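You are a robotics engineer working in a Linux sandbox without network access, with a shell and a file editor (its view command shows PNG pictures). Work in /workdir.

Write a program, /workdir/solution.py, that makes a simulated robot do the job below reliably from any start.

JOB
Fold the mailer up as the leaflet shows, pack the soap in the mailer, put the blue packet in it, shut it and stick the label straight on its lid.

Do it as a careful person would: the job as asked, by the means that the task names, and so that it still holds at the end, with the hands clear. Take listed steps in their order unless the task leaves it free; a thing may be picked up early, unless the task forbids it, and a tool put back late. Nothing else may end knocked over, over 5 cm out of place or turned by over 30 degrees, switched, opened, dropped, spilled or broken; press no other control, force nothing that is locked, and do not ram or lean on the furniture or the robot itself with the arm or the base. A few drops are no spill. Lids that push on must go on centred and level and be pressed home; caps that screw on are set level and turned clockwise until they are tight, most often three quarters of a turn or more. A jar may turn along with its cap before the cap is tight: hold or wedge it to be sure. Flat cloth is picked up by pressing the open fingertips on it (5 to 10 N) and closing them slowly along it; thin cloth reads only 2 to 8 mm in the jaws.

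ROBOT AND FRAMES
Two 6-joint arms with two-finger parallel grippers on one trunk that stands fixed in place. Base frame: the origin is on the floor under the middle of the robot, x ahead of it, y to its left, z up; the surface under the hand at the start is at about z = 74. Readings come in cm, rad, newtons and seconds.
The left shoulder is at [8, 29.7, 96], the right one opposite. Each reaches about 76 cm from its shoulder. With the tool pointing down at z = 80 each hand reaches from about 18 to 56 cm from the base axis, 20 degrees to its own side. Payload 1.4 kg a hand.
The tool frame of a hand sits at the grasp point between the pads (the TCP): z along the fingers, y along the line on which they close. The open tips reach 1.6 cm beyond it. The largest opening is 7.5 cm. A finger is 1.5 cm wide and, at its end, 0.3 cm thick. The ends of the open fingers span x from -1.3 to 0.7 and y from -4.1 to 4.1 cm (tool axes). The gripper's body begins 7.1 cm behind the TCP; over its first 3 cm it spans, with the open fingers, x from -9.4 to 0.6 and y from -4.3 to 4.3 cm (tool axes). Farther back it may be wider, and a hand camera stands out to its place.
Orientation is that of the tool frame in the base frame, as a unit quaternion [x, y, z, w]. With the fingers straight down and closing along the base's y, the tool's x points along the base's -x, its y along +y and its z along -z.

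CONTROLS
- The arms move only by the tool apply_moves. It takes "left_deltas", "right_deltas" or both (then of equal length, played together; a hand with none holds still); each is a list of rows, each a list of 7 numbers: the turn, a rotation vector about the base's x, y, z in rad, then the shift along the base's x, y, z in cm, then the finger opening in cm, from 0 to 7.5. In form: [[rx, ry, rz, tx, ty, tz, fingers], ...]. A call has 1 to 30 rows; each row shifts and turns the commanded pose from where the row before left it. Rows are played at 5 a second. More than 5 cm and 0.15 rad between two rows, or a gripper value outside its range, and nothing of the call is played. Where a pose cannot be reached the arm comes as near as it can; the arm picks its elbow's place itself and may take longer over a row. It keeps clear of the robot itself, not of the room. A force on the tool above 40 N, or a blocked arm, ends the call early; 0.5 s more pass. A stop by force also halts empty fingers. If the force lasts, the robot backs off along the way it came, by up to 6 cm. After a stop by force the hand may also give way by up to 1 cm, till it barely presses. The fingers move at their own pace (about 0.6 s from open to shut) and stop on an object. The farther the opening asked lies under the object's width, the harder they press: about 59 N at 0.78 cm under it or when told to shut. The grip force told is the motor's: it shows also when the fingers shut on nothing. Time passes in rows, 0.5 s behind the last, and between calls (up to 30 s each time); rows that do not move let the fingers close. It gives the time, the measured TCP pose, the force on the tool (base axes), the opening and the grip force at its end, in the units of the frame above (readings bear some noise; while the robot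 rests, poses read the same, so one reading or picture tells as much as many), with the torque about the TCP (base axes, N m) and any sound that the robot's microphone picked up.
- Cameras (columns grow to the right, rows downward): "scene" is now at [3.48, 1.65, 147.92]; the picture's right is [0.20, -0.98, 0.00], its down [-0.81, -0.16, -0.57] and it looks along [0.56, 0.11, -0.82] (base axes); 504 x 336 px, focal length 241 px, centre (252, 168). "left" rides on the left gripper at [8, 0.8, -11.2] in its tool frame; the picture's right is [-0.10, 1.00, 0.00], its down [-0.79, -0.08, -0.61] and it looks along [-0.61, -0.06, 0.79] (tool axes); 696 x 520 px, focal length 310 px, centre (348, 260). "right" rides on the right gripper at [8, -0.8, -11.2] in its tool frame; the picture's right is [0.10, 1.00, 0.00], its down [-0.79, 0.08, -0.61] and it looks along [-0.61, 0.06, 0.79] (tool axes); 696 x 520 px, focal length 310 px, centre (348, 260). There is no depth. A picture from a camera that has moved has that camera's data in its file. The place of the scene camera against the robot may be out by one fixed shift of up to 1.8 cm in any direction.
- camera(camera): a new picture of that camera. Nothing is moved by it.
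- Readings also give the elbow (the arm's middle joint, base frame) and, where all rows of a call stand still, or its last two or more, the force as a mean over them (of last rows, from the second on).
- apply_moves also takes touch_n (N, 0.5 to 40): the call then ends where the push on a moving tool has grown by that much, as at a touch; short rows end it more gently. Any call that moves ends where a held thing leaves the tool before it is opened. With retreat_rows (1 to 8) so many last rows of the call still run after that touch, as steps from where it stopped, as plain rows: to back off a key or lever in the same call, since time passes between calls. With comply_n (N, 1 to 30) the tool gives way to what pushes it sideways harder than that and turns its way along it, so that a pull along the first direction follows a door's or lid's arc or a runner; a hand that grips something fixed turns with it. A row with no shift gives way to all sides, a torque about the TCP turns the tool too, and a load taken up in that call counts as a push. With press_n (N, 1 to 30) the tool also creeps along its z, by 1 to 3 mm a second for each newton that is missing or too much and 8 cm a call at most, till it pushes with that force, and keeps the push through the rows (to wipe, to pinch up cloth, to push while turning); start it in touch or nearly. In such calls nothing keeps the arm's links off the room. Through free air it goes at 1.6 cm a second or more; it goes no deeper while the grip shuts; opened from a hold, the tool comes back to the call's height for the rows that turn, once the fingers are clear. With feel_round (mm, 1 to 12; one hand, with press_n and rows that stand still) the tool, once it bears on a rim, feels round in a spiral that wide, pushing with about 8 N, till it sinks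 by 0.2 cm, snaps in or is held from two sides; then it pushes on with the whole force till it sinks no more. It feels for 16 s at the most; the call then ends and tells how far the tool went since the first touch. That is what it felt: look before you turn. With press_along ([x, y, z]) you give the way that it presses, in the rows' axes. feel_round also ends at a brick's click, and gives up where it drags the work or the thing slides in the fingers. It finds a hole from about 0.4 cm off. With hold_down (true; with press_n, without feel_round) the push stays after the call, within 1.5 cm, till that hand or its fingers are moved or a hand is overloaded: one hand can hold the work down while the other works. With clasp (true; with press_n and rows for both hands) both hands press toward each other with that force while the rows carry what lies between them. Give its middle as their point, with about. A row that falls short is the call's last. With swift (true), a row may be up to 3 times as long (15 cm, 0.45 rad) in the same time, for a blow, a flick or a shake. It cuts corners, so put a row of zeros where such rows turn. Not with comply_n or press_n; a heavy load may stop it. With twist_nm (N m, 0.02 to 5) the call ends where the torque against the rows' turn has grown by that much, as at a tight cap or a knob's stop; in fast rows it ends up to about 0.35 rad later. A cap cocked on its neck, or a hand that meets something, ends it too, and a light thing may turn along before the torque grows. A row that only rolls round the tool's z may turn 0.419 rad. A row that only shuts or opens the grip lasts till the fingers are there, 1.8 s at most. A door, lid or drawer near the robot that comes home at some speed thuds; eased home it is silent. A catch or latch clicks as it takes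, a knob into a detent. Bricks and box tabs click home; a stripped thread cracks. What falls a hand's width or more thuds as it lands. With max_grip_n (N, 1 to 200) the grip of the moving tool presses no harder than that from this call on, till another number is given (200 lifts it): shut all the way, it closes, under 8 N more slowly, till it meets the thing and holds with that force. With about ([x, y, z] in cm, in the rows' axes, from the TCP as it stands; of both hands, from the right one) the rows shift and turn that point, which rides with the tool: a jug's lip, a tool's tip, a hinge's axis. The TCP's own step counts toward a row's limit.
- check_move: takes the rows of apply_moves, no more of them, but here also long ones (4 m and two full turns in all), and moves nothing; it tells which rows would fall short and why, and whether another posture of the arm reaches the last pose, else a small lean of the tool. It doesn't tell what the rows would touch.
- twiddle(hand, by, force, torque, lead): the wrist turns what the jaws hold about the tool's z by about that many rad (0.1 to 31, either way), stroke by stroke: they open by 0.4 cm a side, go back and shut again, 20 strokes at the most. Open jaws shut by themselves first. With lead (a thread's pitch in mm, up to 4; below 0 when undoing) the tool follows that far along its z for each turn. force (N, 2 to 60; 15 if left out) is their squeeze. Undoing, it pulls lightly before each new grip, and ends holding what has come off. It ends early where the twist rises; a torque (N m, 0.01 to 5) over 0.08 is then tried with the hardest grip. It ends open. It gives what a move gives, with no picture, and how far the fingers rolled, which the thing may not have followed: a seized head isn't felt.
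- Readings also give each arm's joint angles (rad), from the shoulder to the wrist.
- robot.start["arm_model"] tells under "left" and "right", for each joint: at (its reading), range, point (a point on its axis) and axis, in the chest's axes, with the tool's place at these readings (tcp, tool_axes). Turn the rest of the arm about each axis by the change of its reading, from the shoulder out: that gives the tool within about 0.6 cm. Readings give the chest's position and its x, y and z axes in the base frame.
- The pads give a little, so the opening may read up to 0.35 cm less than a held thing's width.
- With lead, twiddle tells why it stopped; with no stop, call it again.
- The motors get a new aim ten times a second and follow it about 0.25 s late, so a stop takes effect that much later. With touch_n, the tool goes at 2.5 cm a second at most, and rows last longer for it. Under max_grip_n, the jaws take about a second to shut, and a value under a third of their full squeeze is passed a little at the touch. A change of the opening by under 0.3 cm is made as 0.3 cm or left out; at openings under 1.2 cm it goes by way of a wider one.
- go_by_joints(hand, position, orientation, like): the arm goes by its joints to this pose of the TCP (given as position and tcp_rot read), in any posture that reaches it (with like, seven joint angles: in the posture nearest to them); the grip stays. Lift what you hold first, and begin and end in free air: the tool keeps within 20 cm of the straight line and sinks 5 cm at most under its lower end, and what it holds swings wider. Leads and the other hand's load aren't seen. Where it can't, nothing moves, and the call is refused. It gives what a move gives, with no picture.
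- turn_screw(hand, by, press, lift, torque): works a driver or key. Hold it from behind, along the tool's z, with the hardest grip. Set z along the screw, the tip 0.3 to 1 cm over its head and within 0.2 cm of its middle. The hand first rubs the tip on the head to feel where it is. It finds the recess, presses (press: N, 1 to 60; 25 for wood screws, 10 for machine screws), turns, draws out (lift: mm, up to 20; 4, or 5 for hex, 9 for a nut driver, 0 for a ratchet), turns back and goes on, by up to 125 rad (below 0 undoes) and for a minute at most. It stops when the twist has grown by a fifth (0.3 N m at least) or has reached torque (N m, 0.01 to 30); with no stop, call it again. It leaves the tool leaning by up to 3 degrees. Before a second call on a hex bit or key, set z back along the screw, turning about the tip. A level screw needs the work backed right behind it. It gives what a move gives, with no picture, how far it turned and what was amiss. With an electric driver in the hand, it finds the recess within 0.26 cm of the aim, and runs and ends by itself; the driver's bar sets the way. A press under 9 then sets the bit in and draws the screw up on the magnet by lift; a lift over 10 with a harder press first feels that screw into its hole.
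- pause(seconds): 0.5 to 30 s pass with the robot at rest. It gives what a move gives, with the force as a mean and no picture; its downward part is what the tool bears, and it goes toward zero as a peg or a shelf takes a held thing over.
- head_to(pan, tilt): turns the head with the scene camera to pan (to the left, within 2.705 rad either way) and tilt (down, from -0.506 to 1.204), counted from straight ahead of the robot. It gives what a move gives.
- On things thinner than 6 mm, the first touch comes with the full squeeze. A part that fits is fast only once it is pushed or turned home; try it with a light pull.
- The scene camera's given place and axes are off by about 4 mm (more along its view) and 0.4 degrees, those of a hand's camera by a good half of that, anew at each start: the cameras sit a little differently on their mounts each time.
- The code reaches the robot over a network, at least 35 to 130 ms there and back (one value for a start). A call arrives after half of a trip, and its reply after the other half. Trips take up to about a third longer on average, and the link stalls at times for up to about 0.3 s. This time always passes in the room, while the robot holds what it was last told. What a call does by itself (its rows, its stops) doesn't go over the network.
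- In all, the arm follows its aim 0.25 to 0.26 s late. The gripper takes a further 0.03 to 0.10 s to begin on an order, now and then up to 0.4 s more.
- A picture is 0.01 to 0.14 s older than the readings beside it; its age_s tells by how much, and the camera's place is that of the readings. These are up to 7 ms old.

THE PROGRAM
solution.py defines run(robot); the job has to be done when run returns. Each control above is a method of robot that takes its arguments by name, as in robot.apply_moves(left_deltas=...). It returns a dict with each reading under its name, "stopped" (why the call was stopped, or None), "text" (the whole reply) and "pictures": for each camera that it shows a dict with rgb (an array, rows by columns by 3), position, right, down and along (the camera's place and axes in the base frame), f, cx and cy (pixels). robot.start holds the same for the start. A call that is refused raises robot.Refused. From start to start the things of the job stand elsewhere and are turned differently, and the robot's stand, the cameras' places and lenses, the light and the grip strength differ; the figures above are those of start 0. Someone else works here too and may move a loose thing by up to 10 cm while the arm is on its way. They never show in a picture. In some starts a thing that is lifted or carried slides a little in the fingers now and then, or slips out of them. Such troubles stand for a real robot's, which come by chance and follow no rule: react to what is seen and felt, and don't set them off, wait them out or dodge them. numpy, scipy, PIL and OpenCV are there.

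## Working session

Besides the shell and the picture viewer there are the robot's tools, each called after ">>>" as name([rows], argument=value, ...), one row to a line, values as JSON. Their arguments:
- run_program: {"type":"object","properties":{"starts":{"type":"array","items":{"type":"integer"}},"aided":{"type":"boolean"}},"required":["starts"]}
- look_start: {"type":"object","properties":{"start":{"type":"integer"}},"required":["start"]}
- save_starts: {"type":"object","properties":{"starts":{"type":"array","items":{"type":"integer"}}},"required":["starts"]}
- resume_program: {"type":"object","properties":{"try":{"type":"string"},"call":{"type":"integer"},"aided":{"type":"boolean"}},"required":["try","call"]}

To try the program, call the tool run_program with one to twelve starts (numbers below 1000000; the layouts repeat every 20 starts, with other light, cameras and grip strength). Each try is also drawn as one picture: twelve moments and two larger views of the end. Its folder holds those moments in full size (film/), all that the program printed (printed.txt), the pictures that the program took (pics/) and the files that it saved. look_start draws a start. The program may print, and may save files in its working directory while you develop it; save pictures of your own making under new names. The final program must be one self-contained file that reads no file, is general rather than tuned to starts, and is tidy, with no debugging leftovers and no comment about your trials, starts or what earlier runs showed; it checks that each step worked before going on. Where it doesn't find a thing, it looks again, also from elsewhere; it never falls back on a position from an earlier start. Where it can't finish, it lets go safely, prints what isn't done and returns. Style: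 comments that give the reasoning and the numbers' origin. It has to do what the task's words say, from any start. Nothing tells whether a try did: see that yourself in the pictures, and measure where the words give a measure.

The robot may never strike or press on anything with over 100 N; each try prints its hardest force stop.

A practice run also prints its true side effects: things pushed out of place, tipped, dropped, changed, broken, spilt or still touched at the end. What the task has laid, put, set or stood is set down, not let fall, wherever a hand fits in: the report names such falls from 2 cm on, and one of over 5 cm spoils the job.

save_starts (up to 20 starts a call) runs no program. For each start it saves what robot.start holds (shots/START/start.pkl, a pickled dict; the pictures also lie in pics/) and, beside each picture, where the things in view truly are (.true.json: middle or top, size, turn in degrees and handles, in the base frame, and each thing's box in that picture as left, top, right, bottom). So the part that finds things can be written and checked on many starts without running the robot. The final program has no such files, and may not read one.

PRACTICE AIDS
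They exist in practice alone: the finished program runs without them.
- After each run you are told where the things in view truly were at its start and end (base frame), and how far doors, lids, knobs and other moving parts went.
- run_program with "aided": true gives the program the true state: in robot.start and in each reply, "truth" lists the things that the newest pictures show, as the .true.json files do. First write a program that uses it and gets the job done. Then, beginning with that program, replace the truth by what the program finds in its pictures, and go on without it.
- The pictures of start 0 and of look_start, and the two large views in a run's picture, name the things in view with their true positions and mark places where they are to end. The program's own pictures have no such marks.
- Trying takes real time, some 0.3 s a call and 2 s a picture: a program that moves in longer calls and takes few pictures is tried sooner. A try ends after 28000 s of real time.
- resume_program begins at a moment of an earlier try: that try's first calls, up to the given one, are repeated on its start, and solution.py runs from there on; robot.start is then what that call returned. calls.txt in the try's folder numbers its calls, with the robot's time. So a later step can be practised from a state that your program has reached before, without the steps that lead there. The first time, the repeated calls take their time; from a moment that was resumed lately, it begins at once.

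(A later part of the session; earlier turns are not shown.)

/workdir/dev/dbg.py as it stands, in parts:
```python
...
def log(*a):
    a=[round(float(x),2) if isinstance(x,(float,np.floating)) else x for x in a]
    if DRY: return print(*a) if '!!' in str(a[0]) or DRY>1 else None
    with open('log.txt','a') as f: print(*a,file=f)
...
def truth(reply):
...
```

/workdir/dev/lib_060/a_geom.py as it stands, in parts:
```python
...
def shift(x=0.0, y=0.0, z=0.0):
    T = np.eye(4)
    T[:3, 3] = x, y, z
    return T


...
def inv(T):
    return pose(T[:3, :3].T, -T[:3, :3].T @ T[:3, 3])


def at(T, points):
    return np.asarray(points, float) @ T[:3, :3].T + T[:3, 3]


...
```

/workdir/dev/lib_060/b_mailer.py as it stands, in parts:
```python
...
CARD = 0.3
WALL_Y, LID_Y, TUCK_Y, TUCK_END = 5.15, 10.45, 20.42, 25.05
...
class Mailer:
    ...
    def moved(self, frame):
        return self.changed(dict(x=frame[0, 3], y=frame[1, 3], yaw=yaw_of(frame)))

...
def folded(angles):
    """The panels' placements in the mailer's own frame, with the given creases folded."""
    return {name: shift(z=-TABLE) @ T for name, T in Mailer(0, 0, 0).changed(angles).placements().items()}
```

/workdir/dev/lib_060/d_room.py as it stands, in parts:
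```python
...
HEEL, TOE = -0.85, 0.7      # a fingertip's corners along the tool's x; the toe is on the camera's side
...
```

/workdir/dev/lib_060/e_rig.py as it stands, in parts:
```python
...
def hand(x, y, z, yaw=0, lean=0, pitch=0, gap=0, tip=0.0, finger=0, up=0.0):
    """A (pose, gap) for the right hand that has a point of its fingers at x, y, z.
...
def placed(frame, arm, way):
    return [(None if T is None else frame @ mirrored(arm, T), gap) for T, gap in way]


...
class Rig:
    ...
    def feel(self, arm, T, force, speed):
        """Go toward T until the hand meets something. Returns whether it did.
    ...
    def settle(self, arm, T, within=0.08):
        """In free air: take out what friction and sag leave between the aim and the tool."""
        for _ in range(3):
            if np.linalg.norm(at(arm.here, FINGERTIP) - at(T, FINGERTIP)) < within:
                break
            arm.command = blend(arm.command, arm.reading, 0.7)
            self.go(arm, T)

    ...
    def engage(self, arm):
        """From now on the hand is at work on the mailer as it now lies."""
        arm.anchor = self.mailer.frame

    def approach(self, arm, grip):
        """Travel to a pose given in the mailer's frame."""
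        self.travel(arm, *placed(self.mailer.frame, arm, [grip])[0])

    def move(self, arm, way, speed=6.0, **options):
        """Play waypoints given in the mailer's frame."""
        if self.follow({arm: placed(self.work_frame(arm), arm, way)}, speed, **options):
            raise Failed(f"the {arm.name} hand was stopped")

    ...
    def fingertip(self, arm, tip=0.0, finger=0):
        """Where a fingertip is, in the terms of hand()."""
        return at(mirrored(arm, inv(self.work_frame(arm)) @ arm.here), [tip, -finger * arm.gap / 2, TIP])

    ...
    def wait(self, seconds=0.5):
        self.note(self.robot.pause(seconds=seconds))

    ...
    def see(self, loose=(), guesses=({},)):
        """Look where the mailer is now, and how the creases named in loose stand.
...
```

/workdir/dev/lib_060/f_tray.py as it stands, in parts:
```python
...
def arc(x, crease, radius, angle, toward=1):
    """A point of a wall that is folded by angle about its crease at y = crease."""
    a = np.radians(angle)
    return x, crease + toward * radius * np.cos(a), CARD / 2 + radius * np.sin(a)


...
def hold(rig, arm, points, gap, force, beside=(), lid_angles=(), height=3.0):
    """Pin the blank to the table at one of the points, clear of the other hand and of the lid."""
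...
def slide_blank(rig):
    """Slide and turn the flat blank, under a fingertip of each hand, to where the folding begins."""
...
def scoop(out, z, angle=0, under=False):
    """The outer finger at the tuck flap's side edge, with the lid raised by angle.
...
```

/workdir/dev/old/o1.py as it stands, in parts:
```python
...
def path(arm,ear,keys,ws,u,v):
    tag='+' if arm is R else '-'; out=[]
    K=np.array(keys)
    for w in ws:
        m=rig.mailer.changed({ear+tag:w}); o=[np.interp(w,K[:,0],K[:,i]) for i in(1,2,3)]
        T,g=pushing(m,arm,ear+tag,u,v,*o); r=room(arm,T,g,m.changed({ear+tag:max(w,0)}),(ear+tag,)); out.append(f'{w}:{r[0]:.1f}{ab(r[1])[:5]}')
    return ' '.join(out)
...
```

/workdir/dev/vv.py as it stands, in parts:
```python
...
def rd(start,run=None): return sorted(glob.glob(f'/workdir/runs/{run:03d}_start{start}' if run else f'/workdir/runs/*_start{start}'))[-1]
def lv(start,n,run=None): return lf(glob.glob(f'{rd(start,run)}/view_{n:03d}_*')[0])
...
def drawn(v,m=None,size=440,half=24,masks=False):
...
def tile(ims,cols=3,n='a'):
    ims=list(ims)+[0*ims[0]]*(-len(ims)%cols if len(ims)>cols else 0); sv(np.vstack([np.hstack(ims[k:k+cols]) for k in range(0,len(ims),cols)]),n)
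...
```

```bash
cd /workdir && dev/lg 40 8-9 170 60 | grep  "soap=\|FIND" | head -12;  dev/lg 40 9-9 170 60 | tail -5 | cut -c1-130; dev/lg 57 8-9 170 60 | grep  "soap=\|packet=" | head -12; dev/lg 58 9-9 130 60 | grep "pick_up:24"; cat > dev/t5.py <<'EOF'
import sys; sys.path.insert(0,'/workdir/dev')
from vv import *
ims=[]
for s,n in ((50,411),(50,451),(58,372),(40,333),(40,351)):
    try: v=lv(s,n,60)
    except: print(s,n,[f[-14:] for f in sorted(glob.glob(rd(s,60)+f'/view_{n//10}*'))]); continue
    im=drawn(v,size=460); ims.append(np.ascontiguousarray(im[::-1,::-1]))
    print(s,n,v.camera[:3,3],v.camera[:3,2])
tile(ims,3)
EOF
python3 dev/t5.py
```

```text
   FIND goods soap 313s 0.28 None |
   FIND goods soap 314s 0.52 [43.3 39.7 65.5] |
   FIND goods soap 316l 0.88 [43.1 40.  63.5] |
   FIND goods soap 318l 0.89 [43.1 40.  63.5] |
590 pick_up:28 go L g5.3 | soap=44,38.8,78.2,64,0
600 pack:9 travel L g5.3 | soap=38.4,6.4,83.1,-90,0
602 set_down:3 settle L g5.3 | soap=40.1,6.2,81,-90,1
605 set_down:7 feel L e1.1,-0.7,0.6 g5.3 | lid=0 soap=41.3,5.5,75.4,-89,4
607 set_down:10 follow L e1.1,-0.6,0.6 | soap=41.4,5.5,75.3,-89,0
608 set_down:12 go L | soap=40.9,5.6,75.2,-85,0
   FIND goods soap 334l 0.72 [40.1  5.3 94. ] |
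   FIND goods packet 338s 0.02 None |
689 let_go:11 follow L | lid=-1 wing+=-2
STEP 9 packing the blue packet call 387 t=696 real=1457
   SEE pack:3 388s x=38.7(-0.5) y=3.7(+0.1) yaw=-88(+0.7) lid=-4 mis=0.005 0s |
   FIND goods packet 389s 0.57 [40.3  0.6 86. ] |
DONE x=39.2 y=3.7 yaw=-89.6 back=89 be+=90 be-=90 front=88 fe+=90 fe-=90 inner+=98 inner-=100 rim+=82 rim-=80 side+=90 side-=90
600 pick_up:10 travel L | soap=38.4,43.9,75,-46,0
   FIND goods soap 324l 0.71 [ 37.2  44.  133.5] | soap=38.8,43.8,74.9,-46,0
613 pick_up:28 go L g5.36 | soap=37.7,43.9,78.2,-47,0
618 pack:9 travel L g5.36 | soap=38,8.5,83.2,-86,1
619 pack:9 travel L g5.36 | soap=38.4,8.1,83.4,-86,1
621 set_down:3 settle L g5.36 | soap=39.7,7.8,81.4,-86,1
625 set_down:7 feel L e1.2,-0.8,0.6 g5.36 | soap=41.2,7.2,75.6,-86,3
628 set_down:12 go L e0.3,0.0,-0.4 | lid=3 soap=40.6,7.3,75.2,-81,0
653 pick_up:28 go L g6.05 | packet=44.6,52.9,78.2,-132,0
663 pack:9 travel L g6.05 | packet=39,1.8,83.3,-176,1
666 set_down:3 settle L g6.05 | packet=40.2,2,81.2,-176,1
668 set_down:7 feel L g6.05 | packet=40.3,1.9,77,-175,5
661 pick_up:24 follow L g2.01 | packet=45.5,43.3,74.8,44,0
684 pick_up:24 follow L F-1,-1,5 g2.01 | packet=47.6,44.8,74.8,40,0
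711 pick_up:24 follow L e0.1,0.1,0.5 F-1,-0,6 | packet=50.6,46.9,74.8,36,0
50 411 [35.2  36.7  91.11] [-0.59  0.52 -0.61]
50 451 [27.7  22.73 90.92] [ 0.23  0.76 -0.61]
58 372 [33.76 49.42 90.83] [ 0.59 -0.52 -0.62]
40 333 ['w_334_left.pkl', '_337_scene.pkl', '_338_scene.pkl', '_339_scene.pkl']
40 351 ['_352_scene.pkl', 'w_353_left.pkl']
```

View /workdir/v/a.png

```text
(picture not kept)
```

```bash
cd /workdir
for s in 40 46 47 48 50 53 55 57 58 59; do echo -n "$s: "; grep -h "lift_lid:\(19\|20\|22\) \|SEE lift_lid:10" runs/060_start$s/log.txt | sed 's/.*SEE lift_lid:10 [0-9a-z,]* x=[0-9.]*\(([^)]*)\) y=[-0-9.]*\(([^)]*)\).*/\n   \1\2/; s/^[0-9]* lift_lid//; s/ move L//; s/ lid=[0-9]*//' | tr '\n' '~' | sed 's/~~/\n/g; s/~/ /g'; echo; done; grep -n "lift_lid" runs/060_start53/log.txt | head -14 | cut -c1-120; head -c 600 runs/060_start53/calls.txt; grep -n "touch_n" runs/060_start53/calls.txt | cut -c1-300 | head -4
```

```text
40:     (-0.6)(+0.1) :19 e-0.8,1.2,-0.2 F-2,4,0 | :20 e-0.5,1.3,-0.4 | back=24 :22 e-0.0,0.5,-0.4 | back=60 
46:     (+0.6)(+0.3) :19 e-0.9,1.3,-0.1 F-3,4,1 | :20 | :22 |
   (+0.6)(+0.3) :19 e-0.8,1.4,-0.2 F-3,5,-0 | :20 e-0.6,1.5,-0.6 F-1,5,-1 | back=24 :22 e-0.0,0.6,-0.4 | back=60 
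47:     (-0.7)(+0.2) :19 e-0.7,1.3,-0.3 F-4,4,0 | :20 e-0.3,1.4,-0.6 | back=24 :22 e0.1,0.6,-0.4 | back=60 
48:     (-0.6)(-0.0) :19 e-0.9,1.5,-0.3 F-2,5,0 | :20 | :22 |
   (-0.6)(-0.0) :19 e-0.9,1.3,-0.3 F-2,4,1 | :20 e-0.6,1.3,-0.5 F1,5,0 | back=25 :22 e-0.1,0.4,-0.4 | back=62 
50:     (+1.2)(-0.0) :19 e-0.7,1.4,-0.1 F-1,5,0 | :20 e-0.4,1.4,-0.5 F1,5,-0 | back=24 :22 e0.2,0.5,-0.2 | back=60 
53:     (+0.6)(-0.5) :19 e-0.9,1.1,-0.1 F-4,4,1 | :20 | :22 |
   (+0.6)(-0.5) :19 e-0.9,1.1,-0.2 F-3,4,0 | :20 | :22 |
   (+0.6)(-0.5) :19 e-0.9,1.2,-0.1 F-2,4,0 | :20 | :22 | yaw=-59 
55:     (+0.1)(-0.1) :19 e-0.8,1.4,-0.1 F-3,4,0 | :20 e-0.5,1.5,-0.3 F-2,6,-1 | back=24 :22 e-0.0,0.6,-0.3 | back=61 
57:     (-1.0)(-0.0) :19 e-0.8,1.1,-0.2 | :20 | back=3 :22 e0.0,0.5,-0.4 | back=60 
58:     (+0.7)(-0.3) :19 e-1.1,1.4,-0.2 F-4,6,0 | :20 e-0.7,1.4,-0.5 F0,4,-0 | back=24 :22 e-0.1,0.5,-0.3 | back=60 
59:     (-0.6)(+0.4) :19 e-0.9,1.5,-0.3 F-3,5,-1 | :20 e-0.5,1.4,-0.6 F-0,4,-0 | back=24 :22 e-0.0,0.5,-0.4 | y=4.8 back=62 
47:118 lift_lid:6 approach L |
51:   SEE lift_lid:10 72s x=34.3(+0.6) y=5.6(-0.5) yaw=-57(-0.5) mis=0.001 0s |
52:125 lift_lid:13 move L e0.0,0.1,0.4 |
53:126 lift_lid:14 settle L |
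54:127 lift_lid:14 settle L |
55:128 lift_lid:14 settle L |
56:129 lift_lid:15 feel L |
57:131 lift_lid:15 feel L |
58:133 lift_lid:19 move L e-0.9,1.1,-0.1 F-4,4,1 |
59:137 lift_lid:20 move L |
60:139 lift_lid:21 move L |
61:148 lift_lid:22 move L |
62:153 lift_lid:24 move L |
63:   SEE lift_lid:27 85s x=34.5(+0.6) y=5.6(-0.5) yaw=-58(-0.6) back=-0(-0) mis=0.001 0s |
1 5.0 s apply_moves
2 6.2 s head_to
3 6.2 s camera
4 13.2 s apply_moves
5 16.2 s apply_moves
6 16.2 s camera
7 20.5 s apply_moves
8 20.6 s camera
9 23.4 s apply_moves
10 23.5 s camera
11 27.1 s apply_moves
12 27.2 s camera
13 31.4 s apply_moves
14 31.5 s camera
15 35.1 s apply_moves
16 35.2 s camera
17 37.8 s apply_moves
18 37.9 s camera
19 42.6 s apply_moves
20 49.2 s apply_moves
21 53.8 s apply_moves
22 53.8 s camera
23 56.9 s apply_moves
24 56.9 s camera
25 59.4 s apply_moves
26 59.5 s camera
27 64.9 s apply_moves
28 65.0 s camera
29 67.6 s apply_moves
30 67.7 s camera
31 70.7 s apply_moves
```

```bash
cd /workdir && cat > dev/x1.py <<'EOF'
def xlift(rig):
    left,right=rig.arms
    slide_blank(rig)
    rig.approach(left, scoop(0.7, 3)); rig.engage(left)
    hold(rig, right, [(3, 0.5), (5, 0)], 7, 30,[scoop(0, 0), scoop(0, 0, 34)] + [scoop(0, 0, angle, True) for angle in (30, 50, 70)], [65])
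    rig.see(); rig.engage(left)
    global rep
    rep=lambda *a:None
    for name,comp,dz,lean,speed,pitch,walk in XV:
        def sc(out,z,angle=0,p=pitch):
            edge = shift(*arc(7.72, WALL_Y, 17.75, angle)) @ shift(z=-CARD / 2)
            return moved(edge, hand(out, 0, z, 4, lean, p, 5, HEEL, 1))
        def st():
            t=truth(rig.reply); P=folded({k:t.get(k,0) for k in('back','lid','tuck')})['tuck']; tip=rig.fingertip(left,HEEL,1)-[0,0,z]
            return f"b{t.get('back',0):.0f}:{0.3-at(inv(P),tip)[2]:.2f},{tip[0]-7.72:.2f}"
        rig.move(left, [sc(0.7, 0.6)]); rig.settle(left, placed(left.anchor, left, [sc(0.7, 0.6)])[0][0])
        rig.feel(left, shift(z=-1.3) @ left.aim, 4, 0.7); z = rig.fingertip(left, HEEL, 1)[2]; F=left.force[2]
        rig.move(left, [sc(0.7, z + min(dz,0.03)), sc(0.05, z + min(dz,0.03))],1.5); o=[st()]
        rig.move(left, [sc(-comp, z + dz)], 1.5); o+=[st(),f'F{np.linalg.norm(left.force[:2]):.0f},{left.force[2]:.0f}']
        for a in (3,9,19):
            rig.move(left,[sc(-comp,z+dz,a,pitch+walk*a/19)],speed); o+=[st()]
        rig.wait(2); o+=[st()]
        log('X',name,f'z={z:.2f} F{F:.0f}',*o,f"yaw{truth(rig.reply)['yaw']:.1f}")
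        rig.move(left,[sc(0,z,17),sc(1.5,z,17),sc(1.5,1)],5)
STEPS=STEPS[:2]+(('x',xlift),)
EOF
dev/rs 60:53:2c "$(cat dev/x1.py)" "XV=[('base',1.8,.12,8,4,0,0),('low',1.8,0,8,4,0,0),('lower',1.8,-.12,8,4,0,0),('lean3',1.8,0,3,4,0,0),('lean15',1.8,0,15,4,0,0),('walk-',1.8,0,8,4,0,-10),('walk+',1.8,0,8,4,0,10),('comp',2.4,0,8,4,0,0)]"
```

```text
060_start53 109
```

>>> resume_program(try="060_start53", call=109, aided=true)

```text
start 53: the program ran to its end; ended at 372 s after 106 calls; force stops 0; side effects: pk box is still touched; picture: runs/061_start53/film.png
truly, at the start (base frame, cm): mailer middle [37.9, 12.6, 74.1], turned -71.0 degrees; soap middle [28.6, 44.7, 74.9], turned -161.0 degrees; mailer inside top [38.2, 12.8, 74.3], turned -71.0 degrees; blue packet middle [45.7, 39.8, 74.8], turned -179.0 degrees; label middle [32.6, -28.8, 81.5], turned -79.0 degrees; mailer right front ear middle [34.3, -0.5, 74.1], turned to -0.0 degrees (shut 90.0, open 0.0); mailer front wall middle [30.5, 10.1, 74.1], turned to 0.0 degrees (shut 90.0, open 0.0); mailer right outer wall middle [41.8, 1.3, 74.1], turned to -0.0 degrees (shut 90.0, open 0.0); mailer right wall top middle [42.8, -1.5, 74.1], turned to -0.0 degrees (shut 90.0, open 0.0); mailer right inner wall middle [43.8, -4.3, 74.1], turned to 0.0 degrees (shut 90.0, open 0.0); mailer left inner wall middle [31.9, 29.5, 74.1], turned to -0.0 degrees (shut 90.0, open 0.0); mailer left wall top middle [32.9, 26.8, 74.1], turned to -0.0 degrees (shut 90.0, open 0.0); mailer left outer wall middle [33.9, 23.9, 74.1], turned to -0.0 degrees (shut 90.0, open 0.0); mailer left front ear middle [26.9, 20.7, 74.1], turned to -0.0 degrees (shut 90.0, open 0.0); mailer left back ear middle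 [41.4, 25.7, 74.1], turned to 0.0 degrees (shut 90.0, open 0.0); mailer right back ear middle [48.8, 4.6, 74.1], turned to 0.0 degrees (shut 90.0, open 0.0)
truly, at the end (base frame, cm): mailer middle [34.2, 6.2, 74.1], turned -59.0 degrees; soap middle [28.6, 44.7, 74.9], turned -161.0 degrees; mailer inside top [34.6, 6.4, 74.3], turned -59.0 degrees; blue packet middle [45.7, 39.8, 74.8], turned -179.0 degrees; label middle [32.6, -28.8, 81.5], turned -79.0 degrees; mailer left lid wing middle [42.4, 22.8, 74.2], turned to 0.8 degrees (shut 90.0, open 0.0); mailer right outer wall middle [40.3, -4.1, 74.2], turned to 0.0 degrees (shut 90.0, open 0.0); mailer tuck flap middle [53.8, 17.8, 74.2], turned to 0.5 degrees (shut 90.0, open 0.0); mailer back wall middle [40.9, 10.2, 74.2], turned to 0.7 degrees (shut 90.0, open 0.0); mailer front wall middle [27.5, 2.2, 74.2], turned to 0.0 degrees (shut 90.0, open 0.0); mailer right back ear middle [46.5, 0.4, 74.2], turned to -0.0 degrees (shut 90.0, open 0.0); mailer lid middle [47.5, 14.1, 74.2], turned to -1.1 degrees (shut 90.0, open 0.0); mailer right wall top middle [41.9, -6.7, 74.2], turned to -0.0 degrees (shut 90.0, open 0.0); mailer right front ear middle [33.4, -7.4, 74.2], turned to 0.0 degrees (shut 90.0, open 0.0); mailer right inner wall middle [43.3, -9.2, 74.2], turned to -0.0 degrees (shut 90.0, open 0.0); mailer left back ear middle [35.1, 19.8, 74.2], turned to 0.0 degrees (shut 90.0, open 0.0)
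truly, parts that move: mailer right front ear turns from 90 (shut) to 0 (open) degrees: -0 at the start, -0 to -0 on the way, 0 at the end; mailer front wall turns from 90 (shut) to 0 (open) degrees: 0 at the start, 0 to 0 on the way, 0 at the end; mailer right outer wall turns from 90 (shut) to 0 (open) degrees: -0 at the start, -0 to -0 on the way, 0 at the end; mailer right wall top turns from 90 (shut) to 0 (open) degrees: -0 at the start, -0 to -0 on the way, -0 at the end; mailer right inner wall turns from 90 (shut) to 0 (open) degrees: 0 at the start, 0 to 0 on the way, -0 at the end; mailer left inner wall turns from 90 (shut) to 0 (open) degrees: -0 at the start, -0 to -0 on the way, -0 at the end; mailer left wall top turns from 90 (shut) to 0 (open) degrees: -0 at the start, -0 to -0 on the way, -0 at the end; mailer left outer wall turns from 90 (shut) to 0 (open) degrees: -0 at the start, -0 to 0.1 on the way, 0.1 at the end
```

```bash
cd /workdir && grep "^X\|!!" runs/061*/log.txt | cut -c1-200
```

```text
X base z=0.17 F1 b1:0.21,0.01 b0:0.23,-0.28 F5,1 b1:0.18,-0.30 b5:0.17,-0.28 b12:0.19,-0.31 b12:0.22,-0.31 yaw-58.1
X low z=0.14 F2 b1:0.34,0.43 b1:0.32,-0.34 F5,1 b1:0.21,-0.35 b5:0.27,-0.37 b12:0.26,-0.38 b12:0.24,-0.39 yaw-58.3
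X lower z=0.17 F2 b1:0.32,0.33 b1:0.31,-0.39 F5,3 b1:0.24,-0.37 b5:0.26,-0.39 b11:0.26,-0.45 b11:0.31,-0.45 yaw-58.4
X lean3 z=0.17 F2 b1:0.34,0.15 b1:0.15,-0.38 F6,1 b1:-0.42,-1.40 b1:-2.18,-1.50 b1:-5.24,-1.53 b1:-5.24,-1.54 yaw-58.4
X lean15 z=0.24 F0 b1:0.31,0.28 b1:0.38,-0.37 F5,3 b1:0.30,-0.40 b5:0.27,-0.41 b12:0.32,-0.44 b12:0.33,-0.44 yaw-58.6
X walk- z=0.18 F2 b1:0.27,-0.03 b1:0.29,-0.46 F5,0 b2:0.32,-0.46 b6:0.38,-0.45 b11:0.31,-0.52 b11:0.31,-0.52 yaw-58.6
X walk+ z=0.17 F2 b1:0.31,0.01 b1:0.32,-0.48 F6,2 b1:0.24,-0.50 b5:0.23,-0.50 b12:0.21,-0.50 b12:0.24,-0.51 yaw-58.7
X comp z=0.16 F2 b1:0.29,0.15 b1:0.31,-0.59 F6,0 b1:0.25,-0.67 b5:0.28,-0.73 b12:0.29,-0.84 b12:0.35,-0.85 yaw-59.2
```

```bash
cd /workdir; wc -l dev/lib/*.py; ls dev; cat dev/mk.sh; cat dev/dry
```

```text
   219 dev/lib/a_geom.py
    94 dev/lib/b_mailer.py
   273 dev/lib/c_vision.py
    80 dev/lib/d_room.py
   102 dev/lib/d_things.py
   473 dev/lib/e_rig.py
   550 dev/lib/f_tray.py
   348 dev/lib/g_pack.py
   173 dev/lib/h_main.py
  2312 total
cal1.pkl
dbg.py
dbg_054.py
dry
dry.py
ed.py
kin.py
lay.py
lg
lib
lib_054
lib_057
lib_058
lib_060
mk.sh
o.py
off.py
old
rs
sheet.py
sm
t1.py
t2.py
t3.py
t4.py
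t5.py
t6.py
vv.py
vw.py
x1.py
x_054.py
#!/bin/bash
# mk.sh ["python lines appended"]
cd /workdir; cat dev/lib/*.py dev/dbg.py > solution.py; for l in "$@"; do echo "$l" >> solution.py; done; python3 -c "import solution"
#!/bin/bash
cd /workdir; dev/mk.sh; OMP_NUM_THREADS=1 OPENBLAS_NUM_THREADS=1 python3 dev/dry.py "$@" 2>&1 | grep -v '^ *[~^]*$' | uniq | cut -c1-220
```

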